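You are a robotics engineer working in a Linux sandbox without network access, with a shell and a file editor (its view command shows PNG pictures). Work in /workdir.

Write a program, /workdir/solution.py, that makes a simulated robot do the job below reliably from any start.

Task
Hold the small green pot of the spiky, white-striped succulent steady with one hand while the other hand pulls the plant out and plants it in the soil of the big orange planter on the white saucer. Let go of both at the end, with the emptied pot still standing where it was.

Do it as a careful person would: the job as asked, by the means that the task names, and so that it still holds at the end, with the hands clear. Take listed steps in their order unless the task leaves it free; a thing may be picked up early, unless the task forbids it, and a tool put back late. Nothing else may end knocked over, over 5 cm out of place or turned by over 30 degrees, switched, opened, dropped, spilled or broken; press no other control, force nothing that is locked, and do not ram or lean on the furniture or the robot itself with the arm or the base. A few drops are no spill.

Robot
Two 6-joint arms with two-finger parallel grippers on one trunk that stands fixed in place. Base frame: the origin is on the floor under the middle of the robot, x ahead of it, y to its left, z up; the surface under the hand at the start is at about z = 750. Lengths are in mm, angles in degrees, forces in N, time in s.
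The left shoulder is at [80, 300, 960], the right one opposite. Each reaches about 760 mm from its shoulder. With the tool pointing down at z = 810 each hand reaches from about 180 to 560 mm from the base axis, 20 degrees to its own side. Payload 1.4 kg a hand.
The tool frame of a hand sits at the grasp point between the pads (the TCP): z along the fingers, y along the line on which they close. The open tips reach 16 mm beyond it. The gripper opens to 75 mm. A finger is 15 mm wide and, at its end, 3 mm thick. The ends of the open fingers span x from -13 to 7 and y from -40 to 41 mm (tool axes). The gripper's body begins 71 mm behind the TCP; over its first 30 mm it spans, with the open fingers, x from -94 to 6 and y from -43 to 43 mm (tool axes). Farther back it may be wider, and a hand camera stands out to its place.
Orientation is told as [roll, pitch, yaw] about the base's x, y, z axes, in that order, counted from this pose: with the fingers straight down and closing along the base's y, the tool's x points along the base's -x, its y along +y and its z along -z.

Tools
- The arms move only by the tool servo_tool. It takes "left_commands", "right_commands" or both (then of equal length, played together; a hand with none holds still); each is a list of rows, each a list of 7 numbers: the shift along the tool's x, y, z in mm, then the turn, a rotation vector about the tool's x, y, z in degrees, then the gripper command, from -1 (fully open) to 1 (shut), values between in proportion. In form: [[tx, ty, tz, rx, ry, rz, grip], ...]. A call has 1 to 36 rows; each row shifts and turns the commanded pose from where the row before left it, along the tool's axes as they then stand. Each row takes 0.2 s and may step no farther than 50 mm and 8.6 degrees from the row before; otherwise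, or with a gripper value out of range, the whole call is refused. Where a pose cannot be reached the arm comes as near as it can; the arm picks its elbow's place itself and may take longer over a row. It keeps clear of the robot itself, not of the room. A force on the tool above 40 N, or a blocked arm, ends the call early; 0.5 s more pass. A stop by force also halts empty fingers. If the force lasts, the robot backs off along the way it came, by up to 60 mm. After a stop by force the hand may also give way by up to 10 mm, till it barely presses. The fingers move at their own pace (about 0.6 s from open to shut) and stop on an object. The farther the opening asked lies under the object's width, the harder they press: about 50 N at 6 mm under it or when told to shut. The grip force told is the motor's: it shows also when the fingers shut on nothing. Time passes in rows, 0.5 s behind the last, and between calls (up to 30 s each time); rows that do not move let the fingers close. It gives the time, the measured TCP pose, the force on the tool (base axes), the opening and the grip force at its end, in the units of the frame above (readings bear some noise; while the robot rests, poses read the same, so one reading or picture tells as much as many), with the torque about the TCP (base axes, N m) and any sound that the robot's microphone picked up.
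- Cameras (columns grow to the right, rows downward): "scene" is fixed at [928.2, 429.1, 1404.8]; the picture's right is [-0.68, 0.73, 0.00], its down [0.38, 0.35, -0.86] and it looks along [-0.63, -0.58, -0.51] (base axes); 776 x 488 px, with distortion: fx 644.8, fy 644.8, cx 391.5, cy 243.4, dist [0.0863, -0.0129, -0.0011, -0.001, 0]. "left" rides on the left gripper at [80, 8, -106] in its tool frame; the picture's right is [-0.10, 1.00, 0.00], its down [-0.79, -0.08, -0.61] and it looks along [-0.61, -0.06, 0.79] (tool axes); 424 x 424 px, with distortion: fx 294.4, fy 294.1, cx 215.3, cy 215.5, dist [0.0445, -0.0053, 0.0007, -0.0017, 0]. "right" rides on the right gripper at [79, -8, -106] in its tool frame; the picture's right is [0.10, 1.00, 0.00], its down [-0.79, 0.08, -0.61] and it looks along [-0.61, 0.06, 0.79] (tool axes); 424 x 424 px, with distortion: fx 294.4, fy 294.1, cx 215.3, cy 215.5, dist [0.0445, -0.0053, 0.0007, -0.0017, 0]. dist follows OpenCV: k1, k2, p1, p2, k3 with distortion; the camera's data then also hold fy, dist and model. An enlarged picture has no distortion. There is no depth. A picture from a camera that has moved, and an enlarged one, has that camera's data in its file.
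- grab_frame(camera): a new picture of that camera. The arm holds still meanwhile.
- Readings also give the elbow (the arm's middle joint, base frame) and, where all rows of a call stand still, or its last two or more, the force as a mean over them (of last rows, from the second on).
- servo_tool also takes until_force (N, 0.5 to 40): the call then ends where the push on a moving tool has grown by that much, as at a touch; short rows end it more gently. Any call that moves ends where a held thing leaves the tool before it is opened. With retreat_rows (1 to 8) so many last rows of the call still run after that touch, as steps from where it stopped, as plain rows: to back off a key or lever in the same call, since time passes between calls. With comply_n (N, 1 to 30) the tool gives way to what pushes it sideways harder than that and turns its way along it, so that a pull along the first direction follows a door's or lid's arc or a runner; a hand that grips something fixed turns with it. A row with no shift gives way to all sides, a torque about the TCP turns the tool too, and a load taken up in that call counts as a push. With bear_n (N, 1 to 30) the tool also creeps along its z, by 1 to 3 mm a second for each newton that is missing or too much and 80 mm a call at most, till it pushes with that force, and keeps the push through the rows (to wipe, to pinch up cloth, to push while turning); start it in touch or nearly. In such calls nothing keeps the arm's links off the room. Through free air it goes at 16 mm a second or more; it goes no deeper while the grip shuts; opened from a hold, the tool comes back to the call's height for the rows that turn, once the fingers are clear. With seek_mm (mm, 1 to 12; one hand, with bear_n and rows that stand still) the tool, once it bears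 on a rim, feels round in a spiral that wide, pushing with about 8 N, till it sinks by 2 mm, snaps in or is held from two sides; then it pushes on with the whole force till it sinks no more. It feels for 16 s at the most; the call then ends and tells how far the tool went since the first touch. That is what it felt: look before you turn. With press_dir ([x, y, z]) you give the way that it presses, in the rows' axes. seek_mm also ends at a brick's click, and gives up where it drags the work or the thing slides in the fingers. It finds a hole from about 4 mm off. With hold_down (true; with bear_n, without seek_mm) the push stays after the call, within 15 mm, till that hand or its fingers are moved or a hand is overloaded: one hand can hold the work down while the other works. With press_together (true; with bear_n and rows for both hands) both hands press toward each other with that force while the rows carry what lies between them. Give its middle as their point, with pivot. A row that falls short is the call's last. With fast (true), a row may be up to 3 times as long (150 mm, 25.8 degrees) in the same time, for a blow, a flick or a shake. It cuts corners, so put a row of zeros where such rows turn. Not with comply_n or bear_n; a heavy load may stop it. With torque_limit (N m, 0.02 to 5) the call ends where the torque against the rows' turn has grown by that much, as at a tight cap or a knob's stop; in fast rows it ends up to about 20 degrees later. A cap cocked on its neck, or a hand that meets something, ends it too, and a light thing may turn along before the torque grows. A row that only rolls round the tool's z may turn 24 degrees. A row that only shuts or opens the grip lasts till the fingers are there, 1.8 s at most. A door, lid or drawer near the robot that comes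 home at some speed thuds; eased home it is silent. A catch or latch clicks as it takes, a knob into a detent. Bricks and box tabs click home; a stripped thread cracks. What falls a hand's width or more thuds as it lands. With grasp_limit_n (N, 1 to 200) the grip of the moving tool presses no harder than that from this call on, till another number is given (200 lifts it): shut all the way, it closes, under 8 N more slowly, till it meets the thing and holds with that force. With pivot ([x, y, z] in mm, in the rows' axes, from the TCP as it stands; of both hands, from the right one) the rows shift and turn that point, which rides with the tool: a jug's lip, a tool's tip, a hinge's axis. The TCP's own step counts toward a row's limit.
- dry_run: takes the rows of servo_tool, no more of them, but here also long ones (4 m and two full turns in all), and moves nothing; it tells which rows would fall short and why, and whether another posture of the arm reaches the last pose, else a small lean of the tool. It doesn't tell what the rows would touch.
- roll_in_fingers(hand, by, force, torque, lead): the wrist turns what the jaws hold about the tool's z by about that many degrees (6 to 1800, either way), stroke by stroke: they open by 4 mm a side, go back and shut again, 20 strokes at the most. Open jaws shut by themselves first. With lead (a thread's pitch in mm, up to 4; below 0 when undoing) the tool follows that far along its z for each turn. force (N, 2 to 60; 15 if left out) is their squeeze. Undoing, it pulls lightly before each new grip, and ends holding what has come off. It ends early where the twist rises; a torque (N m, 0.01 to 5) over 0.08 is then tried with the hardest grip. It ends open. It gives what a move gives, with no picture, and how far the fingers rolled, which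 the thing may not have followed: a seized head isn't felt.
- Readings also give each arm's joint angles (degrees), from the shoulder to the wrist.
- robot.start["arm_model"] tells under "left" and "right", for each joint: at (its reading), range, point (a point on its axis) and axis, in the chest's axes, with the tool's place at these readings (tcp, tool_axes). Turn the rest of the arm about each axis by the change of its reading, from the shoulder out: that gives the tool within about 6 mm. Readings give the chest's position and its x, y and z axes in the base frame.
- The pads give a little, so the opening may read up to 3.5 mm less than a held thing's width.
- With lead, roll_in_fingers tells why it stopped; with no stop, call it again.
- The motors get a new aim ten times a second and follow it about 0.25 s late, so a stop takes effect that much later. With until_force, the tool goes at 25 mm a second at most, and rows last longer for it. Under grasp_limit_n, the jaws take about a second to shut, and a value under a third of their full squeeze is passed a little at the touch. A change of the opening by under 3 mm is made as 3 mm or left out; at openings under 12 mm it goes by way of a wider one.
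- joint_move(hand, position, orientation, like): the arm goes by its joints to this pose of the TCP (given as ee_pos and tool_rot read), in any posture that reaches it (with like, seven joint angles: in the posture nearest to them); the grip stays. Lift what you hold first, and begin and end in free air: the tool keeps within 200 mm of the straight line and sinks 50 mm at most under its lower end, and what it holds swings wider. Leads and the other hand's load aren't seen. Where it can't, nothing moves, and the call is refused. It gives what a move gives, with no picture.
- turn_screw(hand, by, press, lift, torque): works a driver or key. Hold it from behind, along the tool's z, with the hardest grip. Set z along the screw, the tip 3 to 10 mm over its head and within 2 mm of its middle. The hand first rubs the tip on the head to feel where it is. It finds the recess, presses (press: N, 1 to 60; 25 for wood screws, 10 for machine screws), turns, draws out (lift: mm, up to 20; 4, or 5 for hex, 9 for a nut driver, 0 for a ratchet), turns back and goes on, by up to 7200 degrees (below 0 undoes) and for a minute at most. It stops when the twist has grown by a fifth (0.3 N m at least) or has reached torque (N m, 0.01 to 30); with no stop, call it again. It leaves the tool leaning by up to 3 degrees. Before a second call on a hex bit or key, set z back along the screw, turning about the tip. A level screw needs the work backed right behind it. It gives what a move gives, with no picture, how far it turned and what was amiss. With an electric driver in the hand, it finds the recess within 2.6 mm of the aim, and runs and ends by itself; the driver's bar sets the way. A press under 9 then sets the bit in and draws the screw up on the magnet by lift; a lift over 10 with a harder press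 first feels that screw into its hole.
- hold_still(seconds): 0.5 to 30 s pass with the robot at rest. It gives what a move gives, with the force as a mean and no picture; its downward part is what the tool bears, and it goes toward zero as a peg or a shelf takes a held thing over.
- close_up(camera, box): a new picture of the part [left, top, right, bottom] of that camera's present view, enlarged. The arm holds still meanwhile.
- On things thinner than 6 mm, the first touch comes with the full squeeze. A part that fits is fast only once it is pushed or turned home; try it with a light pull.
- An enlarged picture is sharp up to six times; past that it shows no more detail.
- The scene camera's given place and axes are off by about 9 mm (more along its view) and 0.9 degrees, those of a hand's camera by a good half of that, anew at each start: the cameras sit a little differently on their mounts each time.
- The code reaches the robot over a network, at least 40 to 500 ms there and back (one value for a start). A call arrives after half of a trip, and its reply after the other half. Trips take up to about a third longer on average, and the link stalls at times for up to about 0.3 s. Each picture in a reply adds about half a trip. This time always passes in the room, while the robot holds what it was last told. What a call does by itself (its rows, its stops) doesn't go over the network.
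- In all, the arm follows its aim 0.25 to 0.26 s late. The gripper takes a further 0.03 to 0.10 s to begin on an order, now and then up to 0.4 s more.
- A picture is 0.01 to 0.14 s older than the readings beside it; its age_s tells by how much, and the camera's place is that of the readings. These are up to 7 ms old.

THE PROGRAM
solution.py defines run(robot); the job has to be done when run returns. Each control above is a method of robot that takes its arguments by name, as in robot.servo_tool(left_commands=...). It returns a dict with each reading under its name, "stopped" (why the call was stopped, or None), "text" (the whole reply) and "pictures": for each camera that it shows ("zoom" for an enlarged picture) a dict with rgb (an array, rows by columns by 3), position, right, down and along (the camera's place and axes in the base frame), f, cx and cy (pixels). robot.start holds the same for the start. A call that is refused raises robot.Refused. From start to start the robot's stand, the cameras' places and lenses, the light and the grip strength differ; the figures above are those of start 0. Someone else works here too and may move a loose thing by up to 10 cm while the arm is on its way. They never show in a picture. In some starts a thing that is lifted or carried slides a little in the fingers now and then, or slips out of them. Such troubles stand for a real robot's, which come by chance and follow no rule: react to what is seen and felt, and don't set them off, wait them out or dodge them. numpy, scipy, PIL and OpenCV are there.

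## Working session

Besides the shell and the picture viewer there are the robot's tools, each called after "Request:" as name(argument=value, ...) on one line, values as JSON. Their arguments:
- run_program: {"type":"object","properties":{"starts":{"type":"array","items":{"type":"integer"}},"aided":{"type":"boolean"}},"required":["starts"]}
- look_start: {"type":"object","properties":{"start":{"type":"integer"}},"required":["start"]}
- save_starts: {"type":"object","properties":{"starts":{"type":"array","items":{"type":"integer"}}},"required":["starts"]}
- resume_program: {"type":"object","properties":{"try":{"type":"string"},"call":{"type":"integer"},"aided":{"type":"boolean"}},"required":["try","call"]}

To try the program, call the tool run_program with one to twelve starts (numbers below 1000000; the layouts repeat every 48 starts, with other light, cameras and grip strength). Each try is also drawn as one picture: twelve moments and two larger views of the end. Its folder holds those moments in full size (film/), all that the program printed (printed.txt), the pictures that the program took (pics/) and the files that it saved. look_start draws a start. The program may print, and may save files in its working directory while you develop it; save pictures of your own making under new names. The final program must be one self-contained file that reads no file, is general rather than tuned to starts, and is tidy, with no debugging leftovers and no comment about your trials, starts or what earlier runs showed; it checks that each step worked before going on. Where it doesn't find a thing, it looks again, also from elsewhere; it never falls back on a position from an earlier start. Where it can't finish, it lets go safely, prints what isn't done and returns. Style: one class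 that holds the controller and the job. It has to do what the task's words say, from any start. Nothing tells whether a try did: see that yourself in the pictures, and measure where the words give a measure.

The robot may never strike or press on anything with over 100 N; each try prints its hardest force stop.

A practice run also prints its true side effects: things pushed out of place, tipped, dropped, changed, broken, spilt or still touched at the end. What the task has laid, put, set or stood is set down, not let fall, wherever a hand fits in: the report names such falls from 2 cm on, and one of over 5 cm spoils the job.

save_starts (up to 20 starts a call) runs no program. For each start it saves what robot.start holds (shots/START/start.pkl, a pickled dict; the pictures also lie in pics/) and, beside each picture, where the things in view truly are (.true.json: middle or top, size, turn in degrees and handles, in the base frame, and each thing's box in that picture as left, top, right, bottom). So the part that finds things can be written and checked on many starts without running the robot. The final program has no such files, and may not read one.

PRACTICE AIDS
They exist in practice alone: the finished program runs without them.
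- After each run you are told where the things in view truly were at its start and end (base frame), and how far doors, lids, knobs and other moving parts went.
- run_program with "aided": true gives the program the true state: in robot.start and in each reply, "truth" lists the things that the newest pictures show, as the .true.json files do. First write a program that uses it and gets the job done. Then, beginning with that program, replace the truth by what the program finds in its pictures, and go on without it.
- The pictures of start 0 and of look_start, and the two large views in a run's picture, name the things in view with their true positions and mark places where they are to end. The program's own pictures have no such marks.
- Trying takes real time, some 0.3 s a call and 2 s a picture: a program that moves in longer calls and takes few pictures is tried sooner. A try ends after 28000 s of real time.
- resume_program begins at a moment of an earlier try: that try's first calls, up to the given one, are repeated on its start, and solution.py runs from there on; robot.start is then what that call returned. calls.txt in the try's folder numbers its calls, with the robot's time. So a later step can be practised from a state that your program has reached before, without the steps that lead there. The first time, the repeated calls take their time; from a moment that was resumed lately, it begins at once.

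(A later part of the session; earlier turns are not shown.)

```bash
cd /workdir; cat dev/job.py | sed -n 481,930p
```

```text
                if share > shape.share and abs(foot[2] - shape.z) < 60:
                    return on_table(view, shape, foot), wrap(heading_of(axes[:, 0]), 90)
        return None

    def locate(self, shape, hand):
        """Finds a vessel with the scene camera, else from several places with this hand's camera too."""
        found, side = self.spot("scene", shape), 1 if hand == "left" else -1
        for y, heading in ((300, 0), (200, -20), (300, -35), (400, 20)):
            if found:
                return found
            self.rise(hand)
            self.follow(hand, [(np.array([420, side * y, TRAVEL_Z]), aim(side * heading, 65))])
            found = self.spot("scene", shape) or self.spot(hand, shape)
        if not found:
            raise Trouble(f"{shape.name} wasn't found")
        return found

    def measure(self, hand, shape, foot, yaw, reach, give, slack=100.0, share=None):
        """Measures a vessel near a guess, in the terms of this hand's readings. Gives its foot and yaw.

        The vessel stands upright, so its seeming lean is the hand's own, which is kept for later moves.
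        """
        tcp, lean = self.pose(hand)[0], self.lean[hand]
        foot, axes = tcp + lean @ (foot - tcp), lean @ turn(yaw * UP)
        view = self.look(hand)
        feet = guesses(view, shape, foot, axes, reach)[:3] if reach else []
        if shape is POT:
            view = self.look(hand, box_round(view, feet[0] + UP * shape.height / 2, 2.4 * shape.top))
        matched, foot, axes = max((fit(view, shape, f, axes, np.array([give, give, 10]), slack)
                                   for f in feet + [foot]), key=lambda result: result[0])
        lean = lean_of(axes)
        foot = tcp + lean.T @ (foot - tcp)
        if matched < (share or shape.share) or norm(turn_of(lean)) > 14 or abs(foot[2] - shape.z) > 45:
            raise Trouble(f"the {hand} hand doesn't see {shape.name}")
        self.lean[hand] = lean
        return foot, heading_of(lean.T @ axes[:, 0])

    def seen(self, view, points):
        """Where points, given in the terms of the right hand's readings, lie in its camera's view."""
        tcp = self.pose("right")[0]
        return project(view, tcp + (points - tcp) @ self.lean["right"].T)

    def tint(self, colour, points, hidden=()):
        """How much of a colour the right camera sees at these points. It is blind within the hidden posts."""
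        view = self.look("right")
        image = colour(view)
        for foot, radius, top in hidden:
            rings = np.vstack([ring(radius, radius, z, 4) for z in (foot[2], top)]) + foot * FLAT
            cv2.fillConvexPoly(image, cv2.convexHull(np.int32(self.seen(view, rings).clip(-1e4, 1e4))), 0.0)
        return np.nan_to_num(sample(image, self.seen(view, points)))

    def find_rosette(self, middle, axes, reach, most, hidden=()):
        """Looks for the rosette in the yz plane of these axes, shifted by up to reach and leaning by up to most.

        Gives the match, its middle and its lean about x.
        """
        u, v = np.mgrid[-reach - 45:reach + 46, -reach - 45:reach + 46]
        plane = middle + u[..., None] * axes[:, 2] - v[..., None] * axes[:, 1]
        image, found = self.tint(green, plane, hidden), []
        for angle in range(-most, most + 1, 3):
            fan = rosette(angle)
            unlike, _, (j, i), _ = cv2.minMaxLoc(cv2.matchTemplate(image, fan, cv2.TM_SQDIFF))
            found.append((1 - unlike / np.sum(fan ** 2), plane[i + 45, j + 45], angle))
        return max(found, key=lambda f: f[0])

    def survey(self, point, back, heading, steepest):
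        """Takes the right hand high up before a point and tips its camera down toward it."""
        over = at_height(point - back * ahead(heading), 1000)
        pitch = self.choose("right", range(steepest, 29, -5), lambda pitch: [(over, aim(heading, pitch))])
        self.rise("right")
        self.go("right", over, aim(heading, pitch), 8)

    # The planter

    def survey_planter(self):
        """Measures the planter from above and from the side, and chooses a free place in its soil."""
        foot = sighted = self.locate(PLANTER, "right")[0]
        self.survey(foot, 90, self.bearing("right", foot) + 20, 70)
        foot, _ = self.measure("right", PLANTER, foot, 0, 50, 3)
        leaves = patch(84, 4, PLANTER.height + np.array([10, 20, 30, 40]))
        leaves = leaves[self.tint(green, foot + leaves) > 0.6]
        self.plan_bed(foot, sighted, leaves)

        heading = self.bed.heading
        beside, axes = foot - 80 * ahead(heading) + UP * (PLANTER.height + 78), aim(heading, GRIP_PITCHES[0])
        self.follow("right", [(beside + 40 * UP, self.lean["right"] @ axes)])
        self.go("right", beside, axes, 5)
        foot, _ = self.measure("right", PLANTER, foot, 0, 25, 3)
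        self.plan_bed(foot, sighted, leaves[self.tint(green, foot + leaves) > 0.6])
        self.follow("right", [(at_height(beside - 40 * ahead(heading), TRAVEL_Z), aim(heading, 40))])

    def plan_bed(self, foot, sighted, leaves):
        """Plans the planting away from the leaves of what grows there already."""
        bearing = self.bearing("right", foot)
        crowded = len(leaves) > 60
        taken = heading_of(leaves.mean(0)) if crowded else bearing
        self.bed = SimpleNamespace(foot=foot, sighted=sighted, leaves=leaves, lean=self.lean["right"],
                                   neighbour=64 * crowded * ahead(taken), offset=-14 * crowded * ahead(taken))
        headings = sorted(np.arange(-60, 61, 5) + bearing,
                          key=lambda h: abs(h - bearing) / 100 + max(abs(wrap(h - taken)) - 75, 0))
        pitch = self.held.pitch if self.held else GRIP_PITCHES[0]
        self.bed.heading = self.choose("right", headings, lambda heading: self.planting_poses(pitch, heading))

    def planting_poses(self, pitch, heading):
        return [(self.bed.foot + self.bed.offset + (PLANTER.height + up) * UP, aim(heading + twist, pitch))
                for up, twist in ((105, 0), (45, TWIST), (45, -TWIST), (-10, TWIST), (-10, -TWIST))]

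    def check_planter(self):
        """Follows the planter where the scene camera shows that it has been moved."""
        bed, found = self.bed, self.spot("scene", PLANTER)
        self.lean["right"] = bed.lean
        if found and 12 < norm(found[0] - bed.sighted) < 130:
            self.plan_bed(bed.foot + found[0] - bed.sighted, found[0], bed.leaves)

    # The pot

    def find_pot(self):
        foot, yaw = self.locate(POT, "left")
        self.pot = SimpleNamespace(foot=foot, yaw=yaw, sighted=foot)

    def hold_pot(self):
        foot, yaw = self.pot.foot, self.pot.yaw

        def pose(heading, back, up):
            return (foot + (HOLD_HEIGHT + up) * UP - (HOLD_BACK + back) * ahead(heading),
                    aim(heading + 180, 180 - HOLD_PITCH))

        self.follow("left", [LEFT_READY])
        for back, up, reach, give, within in ((95, 95, 60, 3, 8), (70, 35, 20, 3, 5), (50, 10, 12, 2, 3),
                                              (0, 0, 0, 0, 1.5)):
            headings = sorted(np.arange(-120, -59, 2), key=lambda h: abs(wrap(h - yaw, 90)) + abs(h + 90) / 10)
            self.pot.heading = self.choose("left", headings, lambda h: [pose(h, back, up), pose(h, 0, 0)])
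            self.go("left", *pose(self.pot.heading, back, up), within, 20 if reach else 10)
            if reach:
                foot, yaw = self.measure("left", POT, foot, yaw, reach, give)
        self.relax("left")
        self.jaws("left", 0, HOLD_FORCE)
        self.check_pot_held()
        self.pot.foot, self.pot.yaw = at_height(foot, POT.z), self.pot.heading + 90
        at, axes = self.command["left"]
        self.follow("left", [(at - PRESS * UP, axes)], 4)

    def check_pot_held(self):
        if not 40 < self.width("left") < 56:
            raise Trouble("the left hand has no hold of the pot")

    def release_pot(self):
        self.relax("left")
        self.jaws("left", OPEN)
        at, axes = self.command["left"]
        back = -unit(axes[:, 2] * FLAT)
        self.follow("left", [(at + 45 * back + 30 * UP, axes), LEFT_READY], 12)

    # The plant

    def shut_on(self, middle, axes, pitch):
        """Grips the plant and keeps its pose in tool axes."""
        if not 44 < self.jaws("right", 0, GRIP_FORCE) < 68:
            raise Trouble("the right hand didn't get hold of the plant")
        at, hand = self.pose("right")[0], self.lean["right"].T @ self.pose("right")[1]
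        self.held = SimpleNamespace(middle=hand.T @ (middle - at) * [1, 0, 1], axes=hand.T @ axes, pitch=pitch)

    def holding(self, middle, axes):
        """The pose of the hand that gives the plant this pose."""
        hand = axes @ self.held.axes.T
        return middle - hand @ self.held.middle, hand

    def take_plant(self):
        """Takes the plant out of its pot, or from the table if the pot's mouth shows no soil."""
        foot, yaw, facing = self.pot.foot, self.pot.yaw, turn(GRIP_HEADING * UP)

        def pose(back, up, pitch):
            at = foot + (MIDDLE_OVER_POT - GRIP_UNDER + up) * UP + (GRIP_PAST - back) * facing[:, 0]
            return at, aim(GRIP_HEADING, pitch)

        self.follow("right", [(at_height(pose(150, 0, 0)[0], TRAVEL_Z), aim(GRIP_HEADING, 35))])
        self.go("right", *pose(100, 60, 40), 8)
        foot, yaw = self.measure("right", POT, foot, yaw, 45, 3)
        if self.tint(green, foot - 10 * facing[:, 0] + patch(12, 2, [POT.height])).mean() > 0.65:
            return self.pick_up()
        pitch = self.choose("right", GRIP_PITCHES, lambda pitch: [pose(0, 0, pitch), pose(0, 70, pitch)])
        for back, reach, give in ((70, 20, 3), (35, 8, 1)):
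            self.go("right", *pose(back, 0, pitch))
            foot, yaw = self.measure("right", POT, foot, yaw, reach, give)
        self.go("right", *pose(0, 0, pitch), within=2, pace=8)
        self.shut_on(foot + MIDDLE_OVER_POT * UP, facing, pitch)
        self.pull_out()

    def pull_out(self):
        start, axes = self.pose("right")
        for _ in range(12):
            self.check_pot_held()
            risen = self.pose("right")[0][2] - start[2]
            if risen > POT.height + 4:
                at, back = self.command["right"][0], -ahead(GRIP_HEADING)
                return self.follow("right", [(at + 50 * back + 45 * UP, axes),
                                             (at_height(at + 90 * back, TRAVEL_Z), axes)], 12)
            goal = start + min(risen + 20, POT.height + 14) * UP
            self.follow("right", [self.corrected("right", goal, axes)], 4)
        raise Trouble("the plant doesn't come out")

    def check_hold(self):
        """Sees how the plant now sits in the fingers."""
        held = self.held
        at, hand = self.pose("right")[0], self.lean["right"].T @ self.pose("right")[1]
        match, middle, lean = self.find_rosette(at + hand @ held.middle, hand @ held.axes, 25, 36)
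        if match < 0.25:
            raise Trouble("the plant sits badly in the fingers")
        held.middle = hand.T @ (middle - at) * [1, 0, 1]
        held.axes = held.axes @ turn([lean - np.clip(lean, -5, 5), 0, 0])

    def plant(self):
        bed, foot = self.bed, self.bed.foot

        def pose(depth):
            """The hand's pose when the root ball reaches so far into the soil."""
            up = PLANTER.height - SOIL_UNDER_RIM - depth + MIDDLE_OVER_ROOT
            return self.holding(foot + bed.offset + up * UP, turn(bed.heading * UP))

        goal, upright = pose(0)
        self.follow("right", [(at_height(goal, TRAVEL_Z), bed.lean @ upright)], 12)
        self.go("right", *pose(-SOIL_UNDER_RIM - 25), 4, 10)
        self.go("right", *pose(-8), 3, 10)
        last_round = False
        for _ in range(16):
            now = self.pose("right")[0]
            depth = pose(0)[0][2] - now[2]
            if last_round:
                return
            last_round = depth > PLANT_DEPTH - 4
            if depth < 25:
                with suppress(Trouble):
                    foot, _ = self.measure("right", PLANTER, bed.foot, 0, 0, 0.2, 3, 0.15)
                # Once the soil holds the root ball, a sideways push would only tip the plant in the fingers.
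                goal = pose(0)[0] if depth < 10 else now
            at, axes = self.corrected("right", at_height(goal, now[2]), bed.lean @ upright)
            aside = (at - now) * FLAT
            low = max(at[2] - np.clip(PLANT_DEPTH - depth, 0, 12), now[2] - 25)
            self.follow("right", [
                (at_height(now + aside / max(norm(aside) / 6, 1), z), turn(twist * UP) @ axes) for z, twist in zip(
                    np.linspace(at[2], low, 5)[[1, 2, 3, 4, 4]], (TWIST, -TWIST, TWIST, -TWIST, 0))])
        raise Trouble("the root ball doesn't go all the way into the soil")

    def release_plant(self):
        self.held = None
        self.relax("right")
        self.jaws("right", OPEN)
        at, axes = self.pose("right")
        self.go("right", at + 25 * UP, self.lean["right"].T @ axes, 3, 5)
        self.follow("right", [(at + 90 * UP - 30 * ahead(self.bed.heading), axes),
                              (at_height(at - 90 * ahead(self.bed.heading), TRAVEL_Z), axes)], 15)

    # A fallen plant

    def posts(self):
        """What stands round the work as upright cylinders: foot, radius and z of the top. The first two are green."""
        pot, planter, wrist = self.pot.foot, self.bed.foot, -ahead(self.pot.heading)
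        return [(pot, 36, pot[2] + 60), (planter + self.bed.neighbour + 95 * UP, 46, planter[2] + 175),
                (planter, 90, planter[2] + 20), (planter, 80, planter[2] + PLANTER.height),
                (pot + 45 * wrist, 20, pot[2] + 200), (pot + 75 * wrist, 55, pot[2] + 110),
                (pot + 150 * wrist, 60, pot[2] + 220)]

    def clearance(self, poses):
        """How far the right hand stays from the posts in these poses. Below zero too where it would meet the table."""
        points = np.vstack([at + HAND @ axes.T for at, axes in poses])
        if points[:, 2].min() < TABLE_Z:
            return -100.0
        return min(np.maximum(np.hypot(*(points - foot)[:, :2].T) - radius, points[:, 2] - top).min()
                   for foot, radius, top in self.posts())

    def free_place(self):
        """A place on the table before the gap between pot and planter."""
        return at_height(0.68 * self.pot.foot + 0.32 * self.bed.foot - 75 * ahead(0), LYING_Z)

    def find_fallen(self):
        """Looks for the plant on the table from one place after another.

        Gives the middle of its rosette and the heading in which it lies, which is None if it stands.
        """
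        for shift in ((0, 0, 0), (120, 0, 0), (0, -130, 0), (0, 110, 0), (200, -40, 0), (120, -250, 0)):
            place = self.free_place() + shift
            with suppress(Trouble):
                self.survey(place, 70, self.bearing("right", place), 85)
                match, place, _ = self.find_rosette(place, turn([0, 90, 0]), 200, 180, self.posts()[:2])
                if match > 0.2:
                    return self.size_up(place)
        raise Trouble("the fallen plant wasn't found")

    def size_up(self, place):
        """Two views agree on the place of the leaves only at their true height. A lying root ball shows dark."""
        points, middles = place + patch(90, 3, [0, STANDING_Z - LYING_Z]).reshape(-1, 2, 3), []
        for back, steepest in ((150, 50), (65, 85)):
            self.survey(place, back, self.bearing("right", place), steepest)
            weights = self.tint(green, points, self.posts()[:2])[..., None] + 1e-6
            middles.append((weights * points).sum(0) / weights.sum(0))
        if_lying, if_standing = np.linalg.norm(middles[0] - middles[1], axis=1)
        if min(if_lying, if_standing) > 25 or weights.sum() < 100:
            raise Trouble("what shows green there isn't the plant")
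        if if_standing < if_lying:
            return middles[1][1], None
        middle, headings = middles[1][0], range(0, 360, 5)
        balls = np.array([middle - 60 * ahead(heading) + patch(19, 3, [0]) for heading in headings])
        return middle, headings[self.tint(soil, balls, self.posts()).mean(1).argmax()]

    def over(self, middle, axes, grasp):
        """The hand's poses at the plant and above it, for these tool axes on the plant."""
        hand = axes @ grasp
        return [(middle + hand @ [GRIP_UNDER, 0, GRIP_PAST] + up * UP, hand) for up in (0, 70)]

    def grasps(self, middle, heading, pitches, flips=(0,)):
        """The clear and reachable ways to take the plant, best first: its axes, the pitch and the tool axes on it."""
        axes, step = (turn(self.bearing("right", middle) * UP), 22) if heading is None else (lying(heading), 8)
        rated = []
        for roll, pitch, flip in product(range(-3, 4), pitches, flips):
            rolled, grasp = axes @ turn(roll * step * UP), aim(0, pitch) @ turn(flip * UP)
            room = self.clearance(self.over(middle, rolled, grasp))
            rated.append((4 * abs(roll) - min(room, 25), room, (rolled, pitch, grasp)))
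        for _, room, (rolled, pitch, grasp) in sorted(rated, key=lambda r: r[0]):
            if room > 0 and self.reaches("right", self.over(middle, rolled, grasp)):
                yield rolled, pitch, grasp

    def plan_turning(self, middle, heading, pitches):
        """A way to take the lying plant, and a pose to lay it in, from which it can be taken as for planting."""
        if heading is not None:
            layings = [(place, h) for place in (self.free_place(), middle) for h in (135, 150, 120, -60, -75, -45)
                       if any(self.grasps(place, h, pitches))]
            for axes, pitch, grasp in self.grasps(middle, heading, (0, 15, -15, 30, -30, -45), (0, 180)):
                for place, h in layings:
                    turned = turn((h - heading) * UP) @ axes
                    poses = self.over(place, turned, grasp)
                    if self.clearance(poses) > 0 and self.reaches("right", poses):
                        return (axes, pitch, grasp), (place, turned)
        raise Trouble("the fallen plant is where the right hand can't take it")

    def pick_up(self):
        """Takes the plant up from the table and holds it upright. If it lies awkwardly, lays it otherwise first."""
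        pitches = [pitch for pitch in (25, 31, 19)
                   if self.reaches("right", self.planting_poses(pitch, self.bed.heading))]
        for _ in range(3):
            middle, heading = self.find_fallen()
            way, laying = next(self.grasps(middle, heading, pitches), None), None
            if way is None:
                way, laying = self.plan_turning(middle, heading, pitches)
            axes, pitch, grasp = way
            above, hand = self.over(middle, axes, grasp)[1]
            self.follow("right", [(above + 70 * UP, self.lean["right"] @ hand)])
            for _ in range(2):
                self.go("right", self.over(middle, axes, grasp)[0][0] + 50 * UP, hand, 2, 10)
                match, better, _ = self.find_rosette(middle, axes, 20, 24, () if heading is None else self.posts()[:2])
                middle = better if match > 0.45 else middle
            self.go("right", *self.over(middle, axes, grasp)[0], 6, 6)
            self.shut_on(middle, axes, pitch)
            at, hand = self.command["right"]
            self.follow("right", [(at + 75 * UP, hand)], 8)
            if laying is None:
                place = self.free_place()
                steep = aim(self.bearing("right", place), pitch if heading is None else 70)
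                return self.follow("right", [(at_height(place, 1010), steep),
                                             (at_height(place, TRAVEL_Z), aim(self.bed.heading, pitch))], 12)
            self.put_down(*laying)
        raise Trouble("the fallen plant can't be taken as for planting")

    def put_down(self, middle, axes):
        """Lowers the plant till the table bears it, and lets go."""
        at, hand = self.holding(middle, axes)
        self.follow("right", [(at_height(at, self.command["right"][0][2]), self.lean["right"] @ hand)], 12)
        self.go("right", at + 25 * UP, hand, 3, 10)
        at, axes = self.command["right"]
        self.follow("right", [(at - 40 * UP, axes)], 5)
        self.held = None
        self.jaws("right", OPEN)
        self.follow("right", [(at + 50 * UP, axes)], 8)

    # The job

    def transplant(self):
        if not self.held:
            self.take_plant()
        self.check_hold()
        self.check_planter()
        self.plant()

    def regroup(self):
        """Brings the right hand back up after a trouble, open unless it still holds the plant."""
        if self.held and self.jaws("right", 0, GRIP_FORCE) < 44:
            self.held = None
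        if not self.held:
            self.jaws("right", OPEN)
        self.rise("right")

    def check_result(self):
        bed = self.bed
        self.survey(bed.foot, 110, bed.heading, 60)
        foot, _ = self.measure("right", PLANTER, bed.foot, 0, 25, 3)
        middle = foot + bed.offset + (PLANTER.height - SOIL_UNDER_RIM - PLANT_DEPTH + MIDDLE_OVER_ROOT) * UP
        if self.tint(green, middle + patch(18, 3, [0])).mean() < 0.25:
            raise Trouble("the plant isn't seen standing in the planter")
        if norm(self.locate(POT, "left")[0] - self.pot.sighted) > 40:
            raise Trouble("the pot isn't seen where it stood")

    def let_go(self):
        """Frees both hands. A plant that is still held is first stood on the table."""
        with suppress(Trouble, self.robot.Refused):
            self.regroup()
            if self.held:
                self.follow("right", [(at_height(self.command["right"][0], TRAVEL_Z), self.command["right"][1])])
                self.put_down(at_height(self.free_place(), STANDING_Z), turn(GRIP_HEADING * UP))
        with suppress(Trouble, self.robot.Refused):
            if self.opening["left"] < OPEN:
                self.release_pot()

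    def persist(self, step, *remedies, times=3):
        """Does a step. Where it fails, applies the remedies and tries again."""
        for _ in range(times - 1):
            try:
                return step()
            except Trouble as trouble:
                print(f"Trying again: {trouble}.")
            for remedy in remedies:
                remedy()
        return step()

    def run(self):
        undone = "holding the pot and moving the plant"
        try:
            for hand in HANDS:
                self.persist(lambda: self.find_fingers(hand), lambda: self.rise(hand))
            self.find_pot()
            self.persist(self.survey_planter)
            self.persist(self.hold_pot, self.release_pot, self.find_pot)
            undone = "moving the plant into the planter"
            self.persist(self.transplant, self.regroup, times=5)
            undone = "letting go and checking the result"
            self.release_plant()
            self.release_pot()
            self.persist(self.check_result, times=2)
            print("The succulent stands in the planter and its empty pot where it was.")
        except (Trouble, self.robot.Refused) as trouble:
            self.let_go()
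            print(f"Not done: {undone}, because {trouble}.")


def run(robot):
    Repotter(robot).run()
```

```bash
cd /workdir; cat dev/wrap.py; echo ------; cat dev/exp14.py; echo -----; cat dev/sm.sh; echo ----; cat dev/ps.py; echo; cat dev/ed.py; ls runs | tail -20
```

```text
"""dev wrapper: logs the job's steps"""
import pickle, numpy as np, cv2, importlib, traceback, time
import job
np.set_printoptions(precision=1,suppress=True,linewidth=250)
POTN,PLN,PTN,JN,SN='zebra haworthia nursery pot','zebra haworthia','terracotta-coloured planter','jade crassula','white saucer'
S={'n':0,'calls':0,'time':0,'truth':{}}
def fmt(x):
    if isinstance(x,(float,np.floating)): return f'{x:.2f}'
    if isinstance(x,tuple): return '('+' '.join(fmt(y) for y in x)+')'
    if isinstance(x,np.ndarray) and x.shape==(3,3): return 'R'+str(job.turn_of(x))
    if hasattr(x,'corners'): return x.name.split()[-1]
    if hasattr(x,'lens'): return 'view'
    return str(x)
def log(*a):
    with open('log.txt','a') as f: print(f"[{S['time']:.0f} #{S['calls']}]",*map(fmt,a),file=f)
def truth():
    out=[]
    for n,k in ((POTN,'pot'),(PLN,'plant'),(JN,'jade'),(PTN,'planter')):
        t=S['truth'].get(n)
        if t: out.append(f"{k} {[int(c) for c in t['centre']]} y{t['yaw']:.0f} t{t['tilt']} z{t['foot_top_z'][0]:.0f}")
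    return ' | '.join(out)
class Robot:
    def __init__(s,r): s.r=r; s.start=r.start; s.Refused=r.Refused
    def __getattr__(s,k):
        f=getattr(s.r,k)
        def g(**kw):
            S['calls']+=1; r=f(**kw); S['time']=r.get('time',S['time'])
            if r.get('truth'): S['truth'].update({t['name']:t for t in r['truth']})
            if r.get('stopped'): log('STOPPED',r['stopped'])
            elif k=='servo_tool':
                extra=[l for l in r['text'].splitlines() if l.split(':')[0].strip() not in r and l.strip()]
                if extra: log('TEXT',extra)
            return r
        return g
_fit=job.fit
def fit(view,shape,foot,axes,give,*a):
    r=_fit(view,shape,foot,axes,give,*a); S['n']+=1
    pickle.dump(dict(view={k:(np.float16(v) if k=='rgb' else v) for k,v in vars(view).items()},shape=shape.name,foot=foot,axes=axes,give=give,out=r,truth=dict(S['truth']),now=S.get('now')),open(f"f{S['n']:02d}.pkl",'wb'))
    im=np.uint8(view.rgb[:,:,::-1]).copy()
    p,_=job.outline(view,shape,r[1],r[2])
    for u in job.project(view,r[1]+p@r[2].T): cv2.circle(im,tuple(np.round(np.clip(u,-1e4,1e4)).astype(int)),1,(0,255,255),-1)
    cv2.putText(im,f'{r[0]:.2f}',(5,40),0,.7,(255,255,255),2); cv2.imwrite(f"m{S['n']:02d}.png",im)
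    log('    fit',S['n'],shape,r[0],r[1],r[2]); return r
job.fit=fit
def logged(name,show_truth=False,after=None):
    f=getattr(job.Repotter,name)
    def g(s,*a,**k):
        S['now']={k:v for k,v in s.now.items() if k not in('pictures','text','arm_model','truth')}
        try: r=f(s,*a,**k)
        except Exception as e:
            log(name,'RAISED',repr(e),truth()); raise
        if show_truth is True and name!='rim_height': pickle.dump((S['calls'],{k:v for k,v in vars(s).items() if k not in('robot','now')}),open(f'state_{name}.pkl','wb')); __import__('shutil').copy(f'state_{name}.pkl',f"state_{S['calls']}.pkl")
        log(name,*[x for x in a if isinstance(x,str) or hasattr(x,'corners')],'->',r,*(after(s,*a) if after else ()),truth() if show_truth else ''); return r
    setattr(job.Repotter,name,g)
have=lambda n:hasattr(job.Repotter,n)
logged('find_fingers',after=lambda s,h:(s.mount[h],))
logged('spot'); logged('measure',after=lambda s,h,*a:('lean',s.lean[h]))
logged('jaws')
for n in ('hold_pot','shut_on','pull_out','check_hold','check_planter','plant','release_plant','release_pot','regroup','put_down','pick_up','check_result'): logged(n,True,lambda s,*a:(s.width('right'),*((s.held.pitch,s.held.middle,job.aim(0,s.held.pitch)@s.held.axes) if s.held else ())))
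logged('find_fallen','t')
logged('plan_turning',after=None); logged('size_up','t')
_fr=job.Repotter.find_rosette
def fr(s,middle,axes,reach,most,hidden=()):
    look=s.look; keep=[]
    s.look=lambda *a:(keep.append(look(*a)),keep[-1])[1]
    try: r=_fr(s,middle,axes,reach,most,hidden)
    finally: del s.look
    v=keep[0]; S['n']+=1
    pickle.dump(dict(view={k:(np.float16(x) if k=='rgb' else x) for k,x in vars(v).items()},now={k:s.now[k] for k in('right_ee_pos','right_tool_rot')},lean=s.lean['right'],args=(middle,axes,reach,most,hidden),out=r,truth=dict(S['truth'])),open(f"r{S['n']:02d}.pkl",'wb'))
    im=np.uint8(v.rgb[:,:,::-1]).copy(); A=axes@job.turn([r[2],0,0])
    pts=np.array([r[1]+u*A[:,2]+t*A[:,1] for u,t in((-85,0),(-33,0),(2,30),(20,0),(2,-30),(-33,0))])
    cv2.polylines(im,[np.int32(np.clip(s.seen(v,pts),-1e4,1e4))],False,(0,255,255),1)
    cv2.putText(im,f'{r[0]:.2f} {r[2]}',(5,40),0,.7,(255,255,255),2); cv2.imwrite(f"r{S['n']:02d}.png",im)
    log('    rosette',S['n'],r[0],axes.T@(r[1]-middle),r[2]); return r
job.Repotter.find_rosette=fr
logged('survey_planter',True,lambda s:(s.bed.foot,s.bed.offset,s.bed.heading))
def run(robot):
    S['truth']={t['name']:t for t in robot.start.get('truth') or []}; log('start',truth())
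    job.run(Robot(robot)); log('end',truth())
_play=job.Repotter.play
def play(s,hand,steps,**o):
    try: return _play(s,hand,steps,**o)
    finally:
        p,r=s.pose(hand); c,cr=s.command[hand]
        with open('moves.txt','a') as f: print(f"[{S['time']:.0f} #{S['calls']}]",hand[0],len(steps),'p',p,'c-p',c-p,'rot',job.turn_of(cr@r.T),'F',np.array(s.now[hand+'_force']),'q',np.array(s.now[hand+'_joint angles']),'w',s.width(hand),'|',truth(),file=f)
job.Repotter.play=play

def restore(robot,folder,name):
    n,st=pickle.load(open(f'/workdir/runs/{folder}/state_{name}.pkl','rb'))
    s=job.Repotter.__new__(job.Repotter); s.__dict__.update(st); s.robot=Robot(robot); s.now=dict(robot.start); S['calls']=n
    S['truth']={t['name']:t for t in robot.start.get('truth') or []}
    return s

------
import wrap as W,job,numpy as np
from job import *
def run(robot):
    P=eval(open('/workdir/dev/params.txt').read())
    s=W.restore(robot,P['folder'],'check_hold'); print(P)
    try:
        h=P['topple']; place=at_height(s.free_place()+P.get('shift',(0,0,0)),TABLE_Z+MIDDLE_OVER_ROOT+P.get('up',8))
        at,hand=s.holding(place,turn(P.get('tip',28)*ahead(h+90))@turn(P.get('face',20)*UP))
        s.follow('right',[(at_height(at,950),s.command['right'][1]),(at_height(at,890),hand)],12); s.go('right',at,hand,4,10)
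        s.held=None; s.jaws('right',OPEN); s.follow('right',[(at+90*UP,hand)],15); s.regroup()
        if P.get('full'): s.persist(s.transplant,s.regroup,times=4); s.release_plant(); s.release_pot(); s.check_result()
        else: s.take_plant(); s.check_hold()
    except Trouble as t: print('TROUBLE',t); s.let_go()
    W.log('end',W.truth())
-----
#!/bin/bash
for d in "$@"; do echo "$(basename $d): $(grep -E '\] (hold_pot|shut_on|check_hold|plant|regroup|put_down|end) |RAISED|STOPPED' $d/log.txt | sed -E 's/.*\] ([a-z_]+) RAISED ([A-Za-z]+\([^)]*\)).*/\1 \2;/; s/.*STOPPED (.{50}).*/STOP \1;/; s/.*\] ([a-z_]+) (-> None ([0-9.]+) ([0-9]*))?.*pot \[[^]]*\] y[-0-9]+ (t[0-9]+) .*\| plant \[[^]]*\] y[-0-9]+ (t[0-9]+) (z[0-9]+) \| jade \[[^]]*\] y[-0-9]+ (t[0-9]+).*/\1 \3 \4 \6 \7 p\5 j\8;/; s/ [pj]t[0-2]\b//g' | tr '\n' ' ' | sed -E 's/  +/ /g')"; done
----
"""planting summary: tilt by round, shift of the plant in the hand (forward, side, up)"""
import sys,glob,re,numpy as np,os
def vec(s): return np.array([float(x) for x in s.replace(',',' ').split()])
for d in [d for a in sys.argv[1:] for d in sorted(glob.glob('/workdir/runs/'+a))]:
    rows=[]
    for l in open(d+'/moves.txt'):
        m=re.search(r'\] r (\d+) p \[([^\]]*)\] c-p \[([^\]]*)\].* w ([\d.]+) .*\| plant \[([^\]]*)\] y(\S+) t(\d+) z(\d+).*planter \[([^\]]*)\]',l)
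        if m: rows.append((int(m[1]),vec(m[2]),vec(m[3]),float(m[4]),vec(m[5]),int(m[7]),int(m[8]),vec(m[9])))
    ins=[i for i,r in enumerate(rows) if r[3]<68 and r[6]<862 and np.hypot(*(r[4]-r[7])[:2])<60]
    if not ins: continue
    a=[i for i in ins if rows[i][6]>=838]; a=a[-1] if a else ins[0]; b=ins[-1]
    h=np.radians(58); sh=(rows[b][4]-rows[b][1])-(rows[a][4]-rows[a][1])
    print(os.path.basename(d).replace('start','s'),'t',*[rows[i][5] for i in range(a,b)],'| end t%d z%d'%rows[-1][5:7],'zmin',min(rows[i][6] for i in ins),
      'f/s/u %+.0f %+.0f %+.0f'%(sh[0]*np.cos(h)+sh[1]*np.sin(h),-sh[0]*np.sin(h)+sh[1]*np.cos(h),sh[2]),'w %.1f>%.1f'%(rows[a][3],rows[b][3]),'dz %.0f'%(rows[a][1][2]-rows[a][6]),'off',(rows[a][4]-rows[a][7])[:2].astype(int),(rows[-1][4]-rows[-1][7])[:2].astype(int),'P',(rows[-1][7]-rows[a][7])[:2].astype(int))

class Ed:
    def __init__(s,f='/workdir/dev/job.py'): s.f=f; s.s=open(f).read()
    def rep(s,a,b):
        assert s.s.count(a)==1,(s.s.count(a),a); s.s=s.s.replace(a,b)
    def cut(s,a,b,new):
        i=s.s.index(a); j=s.s.index(b,i) if b else len(s.s); s.s=s.s[:i]+new+s.s[j:]
    def __enter__(s): return s
    def __exit__(s,t,*a):
        if t is None: open(s.f,'w').write(s.s)
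039_start29
039_start30
039_start31
039_start32
039_start33
039_start34
039_start35
039_start36
040_start29
041_start29
042_start19
042_start28
042_start30
042_start35
043_start28
044_start28
045_start28
046_start28
047_start28
048_start28
```

```bash
cd /workdir; cp dev/job.py dev/job_v6.py; cat > solution.py <<'E'
import sys; sys.path.insert(0,'/workdir/dev')
from wrap import run
E
```

```text
(no output)
```

Request:
run_program(starts=[37,38,40,41,42,43,44,45,46,47], aided=true)

```text
start 37: the program ran to its end; ended at 158 s after 100 calls; force stops 0; side effects: none; picture: runs/049_start37/film.png
truly, at the start (base frame, mm): zebra haworthia nursery pot middle [560.0, 100.0, 779.0], turned -90.0 degrees; zebra haworthia middle [560.0, 98.0, 806.0], turned -90.0 degrees; terracotta-coloured planter middle [565.0, -149.0, 815.0], turned -90.0 degrees; jade crassula middle [522.0, -101.0, 841.0], turned -90.0 degrees; white saucer middle [560.0, -150.0, 761.0], turned -90.0 degrees; metal scoop middle [745.0, 300.0, 771.0], turned 82.0 degrees; spoon middle [822.0, 300.0, 759.0], turned -84.0 degrees
truly, at the end (base frame, mm): zebra haworthia nursery pot middle [563.0, 98.0, 779.0], turned -89.0 degrees; zebra haworthia middle [592.0, -158.0, 852.0], turned -57.0 degrees; jade crassula middle [522.0, -101.0, 841.0], turned -92.0 degrees; terracotta-coloured planter middle [565.0, -149.0, 815.0], turned -90.0 degrees; white saucer middle [560.0, -150.0, 761.0], turned -90.0 degrees; metal scoop middle [745.0, 300.0, 771.0], turned 82.0 degrees; green echeveria middle [855.0, -181.0, 801.0], turned -89.0 degrees; green echeveria nursery pot middle [859.0, -179.0, 779.0], turned -89.0 degrees; spoon middle [822.0, 300.0, 759.0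], turned -84.0 degrees
truly, parts that move: plant mister trigger turns from 0 (shut) to 20 (open) degrees: -0 at the start, -0 to -0 on the way, -0 at the end
The succulent stands in the planter and its empty pot where it was.

start 38: the program ran to its end; ended at 286 s after 210 calls; force stops 0; side effects: haworthia on the floor; haworthia was dropped, not set down; picture: runs/049_start38/film.png
truly, at the start (base frame, mm): zebra haworthia nursery pot middle [610.0, 100.0, 779.0], turned -90.0 degrees; zebra haworthia middle [610.0, 98.0, 806.0], turned -90.0 degrees; jade crassula middle [572.0, -101.0, 841.0], turned -90.0 degrees; terracotta-coloured planter middle [615.0, -149.0, 815.0], turned -90.0 degrees; white saucer middle [610.0, -150.0, 761.0], turned -90.0 degrees; metal scoop middle [795.0, 300.0, 771.0], turned 82.0 degrees
truly, at the end (base frame, mm): zebra haworthia nursery pot middle [620.0, 93.0, 779.0], turned -89.0 degrees; zebra haworthia middle [389.0, -296.0, 26.0], turned -14.0 degrees; terracotta-coloured planter middle [615.0, -149.0, 815.0], turned -90.0 degrees; jade crassula middle [572.0, -101.0, 841.0], turned -90.0 degrees; green echeveria middle [905.0, -181.0, 801.0], turned -89.0 degrees; white saucer middle [610.0, -150.0, 761.0], turned -90.0 degrees; green echeveria nursery pot middle [909.0, -179.0, 779.0], turned -89.0 degrees; blue echeveria middle [971.0, -182.0, 800.0], turned -92.0 degrees; blue echeveria nursery pot middle [976.0, -180.0, 779.0], turned -92.0 degrees; string-of-tears succulent middle [1018.0, -193.0, 802.0], turned -93.0 degrees; string-of-tears succulent nursery pot middle [1042.0, -183.0, 779.0], turned -93.0 degrees; metal scoop middle [795.0, 300.0, 771.0], turned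 82.0 degrees; potting mix tub middle [875.0, 85.0, 785.0], turned -90.0 degrees
truly, parts that move: plant mister trigger turns from 0 (shut) to 20 (open) degrees: -0 at the start, -0 to -0 on the way, -0 at the end
Trying again: the right hand stopped in row 5 (right hand): the held thing left the tool.
Trying again: the fallen plant wasn't found.
Trying again: the fallen plant wasn't found.
Trying again: the fallen plant wasn't found.
Not done: moving the plant into the planter, because the fallen plant wasn't found.

start 40: the program ran to its end; ended at 142 s after 96 calls; force stops 0; side effects: none; picture: runs/049_start40/film.png
truly, at the start (base frame, mm): zebra haworthia nursery pot middle [560.0, 100.0, 779.0], turned -90.0 degrees; zebra haworthia middle [560.0, 98.0, 806.0], turned -90.0 degrees; terracotta-coloured planter middle [565.0, -149.0, 815.0], turned -90.0 degrees; jade crassula middle [522.0, -101.0, 841.0], turned -90.0 degrees; white saucer middle [560.0, -150.0, 761.0], turned -90.0 degrees; metal scoop middle [745.0, 300.0, 771.0], turned 82.0 degrees; dusty empty nursery pot middle [784.0, -408.0, 773.0], turned -82.0 degrees
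truly, at the end (base frame, mm): zebra haworthia nursery pot middle [561.0, 96.0, 779.0], turned -90.0 degrees; zebra haworthia middle [581.0, -163.0, 852.0], turned -68.0 degrees; jade crassula middle [521.0, -101.0, 841.0], turned -91.0 degrees; terracotta-coloured planter middle [565.0, -149.0, 815.0], turned -90.0 degrees; white saucer middle [560.0, -150.0, 761.0], turned -90.0 degrees; metal scoop middle [745.0, 300.0, 771.0], turned 82.0 degrees; dusty empty nursery pot middle [784.0, -408.0, 773.0], turned -82.0 degrees; green echeveria middle [855.0, -181.0, 801.0], turned -89.0 degrees; green echeveria nursery pot middle [859.0, -179.0, 779.0], turned -89.0 degrees; spoon middle [822.0, 300.0, 759.0], turned -84.0 degrees
truly, parts that move: plant mister trigger turns from 0 (shut) to 20 (open) degrees: -0 at the start, -0 to -0 on the way, -0 at the end
The succulent stands in the planter and its empty pot where it was.

start 41: the program ran to its end; ended at 140 s after 92 calls; force stops 0; side effects: none; picture: runs/049_start41/film.png
truly, at the start (base frame, mm): zebra haworthia nursery pot middle [510.0, 100.0, 779.0], turned -90.0 degrees; zebra haworthia middle [510.0, 98.0, 806.0], turned -90.0 degrees; terracotta-coloured planter middle [515.0, -149.0, 815.0], turned -90.0 degrees; jade crassula middle [472.0, -101.0, 841.0], turned -90.0 degrees; white saucer middle [510.0, -150.0, 761.0], turned -90.0 degrees; metal scoop middle [695.0, 300.0, 771.0], turned 82.0 degrees; spoon middle [772.0, 300.0, 759.0], turned -84.0 degrees; empty nursery pot middle [766.0, -495.0, 779.0], turned -63.0 degrees; green echeveria middle [805.0, -181.0, 801.0], turned -89.0 degrees; watering jug middle [735.0, 585.0, 822.0], turned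 110.0 degrees; green echeveria nursery pot middle [809.0, -179.0, 779.0], turned -89.0 degrees; potting mix tub middle [775.0, 85.0, 785.0], turned -90.0 degrees
truly, at the end (base frame, mm): zebra haworthia nursery pot middle [513.0, 100.0, 779.0], turned -90.0 degrees; zebra haworthia middle [535.0, -165.0, 858.0], turned -76.0 degrees; jade crassula middle [471.0, -100.0, 841.0], turned -90.0 degrees; terracotta-coloured planter middle [514.0, -148.0, 815.0], turned -90.0 degrees; white saucer middle [510.0, -150.0, 761.0], turned -90.0 degrees; metal scoop middle [695.0, 300.0, 771.0], turned 82.0 degrees; spoon middle [772.0, 300.0, 759.0], turned -84.0 degrees; green echeveria middle [805.0, -181.0, 801.0], turned -89.0 degrees; green echeveria nursery pot middle [809.0, -179.0, 779.0], turned -89.0 degrees; watering jug middle [735.0, 585.0, 822.0], turned 110.0 degrees; potting mix tub middle [775.0, 85.0, 785.0], turned -90.0 degrees; plant mister trigger middle [865.0, 361.0, 930.0], turned to -0.0 degrees (shut 0.0, open 20.0)
truly, parts that move: plant mister trigger turns from 0 (shut) to 20 (open) degrees: -0 at the start, -0 to -0 on the way, -0 at the end
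The succulent stands in the planter and its empty pot where it was.

start 42: the program ran to its end; ended at 149 s after 101 calls; force stops 0; side effects: none; picture: runs/049_start42/film.png
truly, at the start (base frame, mm): zebra haworthia nursery pot middle [560.0, 100.0, 779.0], turned -90.0 degrees; zebra haworthia middle [560.0, 98.0, 806.0], turned -90.0 degrees; terracotta-coloured planter middle [565.0, -149.0, 815.0], turned -90.0 degrees; jade crassula middle [522.0, -101.0, 841.0], turned -90.0 degrees; white saucer middle [560.0, -150.0, 761.0], turned -90.0 degrees; metal scoop middle [745.0, 300.0, 771.0], turned 82.0 degrees; dusty empty nursery pot middle [784.0, -408.0, 773.0], turned -82.0 degrees; spoon middle [822.0, 300.0, 759.0], turned -84.0 degrees
truly, at the end (base frame, mm): zebra haworthia nursery pot middle [563.0, 96.0, 779.0], turned -90.0 degrees; zebra haworthia middle [583.0, -164.0, 851.0], turned -64.0 degrees; jade crassula middle [519.0, -99.0, 841.0], turned -91.0 degrees; terracotta-coloured planter middle [562.0, -147.0, 815.0], turned -89.0 degrees; white saucer middle [560.0, -150.0, 761.0], turned -90.0 degrees; metal scoop middle [745.0, 300.0, 771.0], turned 82.0 degrees; dusty empty nursery pot middle [784.0, -408.0, 773.0], turned -82.0 degrees; green echeveria middle [855.0, -181.0, 801.0], turned -89.0 degrees; green echeveria nursery pot middle [859.0, -179.0, 779.0], turned -89.0 degrees; spoon middle [822.0, 300.0, 759.0], turned -84.0 degrees; blue echeveria middle [921.0, -182.0, 800.0], turned -92.0 degrees
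truly, parts that move: plant mister trigger turns from 0 (shut) to 20 (open) degrees: -0 at the start, -0 to -0 on the way, -0 at the end
The succulent stands in the planter and its empty pot where it was.

start 43: the program ran to its end; ended at 144 s after 96 calls; force stops 0; side effects: none; picture: runs/049_start43/film.png
truly, at the start (base frame, mm): zebra haworthia nursery pot middle [510.0, 100.0, 779.0], turned -90.0 degrees; zebra haworthia middle [510.0, 98.0, 806.0], turned -90.0 degrees; terracotta-coloured planter middle [515.0, -149.0, 815.0], turned -90.0 degrees; jade crassula middle [472.0, -101.0, 841.0], turned -90.0 degrees; white saucer middle [510.0, -150.0, 761.0], turned -90.0 degrees; metal scoop middle [695.0, 300.0, 771.0], turned 82.0 degrees; spoon middle [772.0, 300.0, 759.0], turned -84.0 degrees; potting mix tub middle [775.0, 85.0, 785.0], turned -90.0 degrees
truly, at the end (base frame, mm): zebra haworthia nursery pot middle [512.0, 96.0, 779.0], turned -90.0 degrees; zebra haworthia middle [527.0, -166.0, 855.0], turned -64.0 degrees; jade crassula middle [467.0, -97.0, 841.0], turned -91.0 degrees; terracotta-coloured planter middle [510.0, -145.0, 815.0], turned -89.0 degrees; white saucer middle [510.0, -150.0, 761.0], turned -90.0 degrees; metal scoop middle [695.0, 300.0, 771.0], turned 82.0 degrees; spoon middle [772.0, 300.0, 759.0], turned -84.0 degrees; green echeveria middle [805.0, -181.0, 801.0], turned -89.0 degrees; green echeveria nursery pot middle [809.0, -179.0, 779.0], turned -89.0 degrees; watering jug middle [735.0, 585.0, 822.0], turned 110.0 degrees; potting mix tub middle [775.0, 85.0, 785.0], turned -90.0 degrees; plant mister trigger middle [865.0, 361.0, 930.0], turned to -0.0 degrees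 (shut 0.0, open 20.0)
truly, parts that move: plant mister trigger turns from 0 (shut) to 20 (open) degrees: -0 at the start, -0 to -0 on the way, -0 at the end
The succulent stands in the planter and its empty pot where it was.

start 44: the program ran to its end; ended at 163 s after 100 calls; force stops 0; side effects: none; picture: runs/049_start44/film.png
truly, at the start (base frame, mm): zebra haworthia nursery pot middle [560.0, 100.0, 779.0], turned -90.0 degrees; zebra haworthia middle [560.0, 98.0, 806.0], turned -90.0 degrees; terracotta-coloured planter middle [565.0, -149.0, 815.0], turned -90.0 degrees; jade crassula middle [522.0, -101.0, 841.0], turned -90.0 degrees; white saucer middle [560.0, -150.0, 761.0], turned -90.0 degrees; metal scoop middle [745.0, 300.0, 771.0], turned 82.0 degrees; dusty empty nursery pot middle [784.0, -408.0, 773.0], turned -82.0 degrees
truly, at the end (base frame, mm): zebra haworthia nursery pot middle [561.0, 95.0, 779.0], turned -90.0 degrees; zebra haworthia middle [586.0, -168.0, 854.0], turned -72.0 degrees; jade crassula middle [522.0, -101.0, 841.0], turned -92.0 degrees; terracotta-coloured planter middle [565.0, -150.0, 815.0], turned -90.0 degrees; white saucer middle [560.0, -150.0, 761.0], turned -90.0 degrees; metal scoop middle [745.0, 300.0, 771.0], turned 82.0 degrees; dusty empty nursery pot middle [784.0, -408.0, 773.0], turned -82.0 degrees; green echeveria middle [855.0, -181.0, 801.0], turned -89.0 degrees; green echeveria nursery pot middle [859.0, -179.0, 779.0], turned -89.0 degrees; spoon middle [822.0, 300.0, 759.0], turned -84.0 degrees
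truly, parts that move: plant mister trigger turns from 0 (shut) to 20 (open) degrees: -0 at the start, -0 to -0 on the way, -0 at the end
The succulent stands in the planter and its empty pot where it was.

start 45: the program ran to its end; ended at 147 s after 96 calls; force stops 0; side effects: none; picture: runs/049_start45/film.png
truly, at the start (base frame, mm): zebra haworthia nursery pot middle [560.0, 100.0, 779.0], turned -90.0 degrees; zebra haworthia middle [560.0, 98.0, 806.0], turned -90.0 degrees; terracotta-coloured planter middle [565.0, -149.0, 815.0], turned -90.0 degrees; jade crassula middle [522.0, -101.0, 841.0], turned -90.0 degrees; white saucer middle [560.0, -150.0, 761.0], turned -90.0 degrees; metal scoop middle [745.0, 300.0, 771.0], turned 82.0 degrees; spoon middle [822.0, 300.0, 759.0], turned -84.0 degrees
truly, at the end (base frame, mm): zebra haworthia nursery pot middle [565.0, 95.0, 779.0], turned -93.0 degrees; zebra haworthia middle [581.0, -168.0, 858.0], turned -75.0 degrees; jade crassula middle [522.0, -100.0, 841.0], turned -92.0 degrees; terracotta-coloured planter middle [565.0, -149.0, 815.0], turned -90.0 degrees; white saucer middle [560.0, -150.0, 761.0], turned -90.0 degrees; metal scoop middle [745.0, 300.0, 771.0], turned 82.0 degrees; green echeveria middle [855.0, -181.0, 801.0], turned -89.0 degrees; green echeveria nursery pot middle [859.0, -179.0, 779.0], turned -89.0 degrees; spoon middle [822.0, 300.0, 759.0], turned -84.0 degrees
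truly, parts that move: plant mister trigger turns from 0 (shut) to 20 (open) degrees: -0 at the start, -0 to -0 on the way, -0 at the end
The succulent stands in the planter and its empty pot where it was.

start 46: the program ran to its end; ended at 167 s after 96 calls; force stops 0; side effects: none; picture: runs/049_start46/film.png
truly, at the start (base frame, mm): zebra haworthia nursery pot middle [560.0, 100.0, 779.0], turned -90.0 degrees; zebra haworthia middle [560.0, 98.0, 806.0], turned -90.0 degrees; terracotta-coloured planter middle [565.0, -149.0, 815.0], turned -90.0 degrees; jade crassula middle [522.0, -101.0, 841.0], turned -90.0 degrees; white saucer middle [560.0, -150.0, 761.0], turned -90.0 degrees; metal scoop middle [745.0, 300.0, 771.0], turned 82.0 degrees; spoon middle [822.0, 300.0, 759.0], turned -84.0 degrees
truly, at the end (base frame, mm): zebra haworthia nursery pot middle [560.0, 98.0, 779.0], turned -89.0 degrees; zebra haworthia middle [584.0, -161.0, 851.0], turned -71.0 degrees; jade crassula middle [522.0, -100.0, 841.0], turned -93.0 degrees; terracotta-coloured planter middle [564.0, -149.0, 815.0], turned -90.0 degrees; white saucer middle [560.0, -150.0, 761.0], turned -90.0 degrees; metal scoop middle [745.0, 300.0, 771.0], turned 82.0 degrees; green echeveria middle [855.0, -181.0, 801.0], turned -89.0 degrees; green echeveria nursery pot middle [859.0, -179.0, 779.0], turned -89.0 degrees; spoon middle [822.0, 300.0, 759.0], turned -84.0 degrees
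truly, parts that move: plant mister trigger turns from 0 (shut) to 20 (open) degrees: -0 at the start, -0 to -0 on the way, -0 at the end
The succulent stands in the planter and its empty pot where it was.

start 47: the program ran to its end; ended at 144 s after 96 calls; force stops 0; side effects: none; picture: runs/049_start47/film.png
truly, at the start (base frame, mm): zebra haworthia nursery pot middle [560.0, 100.0, 779.0], turned -90.0 degrees; zebra haworthia middle [560.0, 98.0, 806.0], turned -90.0 degrees; terracotta-coloured planter middle [565.0, -149.0, 815.0], turned -90.0 degrees; jade crassula middle [522.0, -101.0, 841.0], turned -90.0 degrees; white saucer middle [560.0, -150.0, 761.0], turned -90.0 degrees; metal scoop middle [745.0, 300.0, 771.0], turned 82.0 degrees; dusty empty nursery pot middle [784.0, -408.0, 773.0], turned -82.0 degrees; spoon middle [822.0, 300.0, 759.0], turned -84.0 degrees
truly, at the end (base frame, mm): zebra haworthia nursery pot middle [565.0, 96.0, 779.0], turned -90.0 degrees; zebra haworthia middle [579.0, -160.0, 854.0], turned -66.0 degrees; jade crassula middle [520.0, -98.0, 841.0], turned -94.0 degrees; terracotta-coloured planter middle [563.0, -148.0, 815.0], turned -90.0 degrees; white saucer middle [560.0, -150.0, 761.0], turned -90.0 degrees; metal scoop middle [745.0, 300.0, 771.0], turned 82.0 degrees; dusty empty nursery pot middle [784.0, -408.0, 773.0], turned -82.0 degrees; green echeveria middle [855.0, -181.0, 801.0], turned -89.0 degrees; green echeveria nursery pot middle [859.0, -179.0, 779.0], turned -89.0 degrees; spoon middle [822.0, 300.0, 759.0], turned -84.0 degrees; empty nursery pot middle [816.0, -495.0, 779.0], turned -63.0 degrees
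truly, parts that move: plant mister trigger turns from 0 (shut) to 20 (open) degrees: -0 at the start, -0 to -0 on the way, -0 at the end
The succulent stands in the planter and its empty pot where it was.
```

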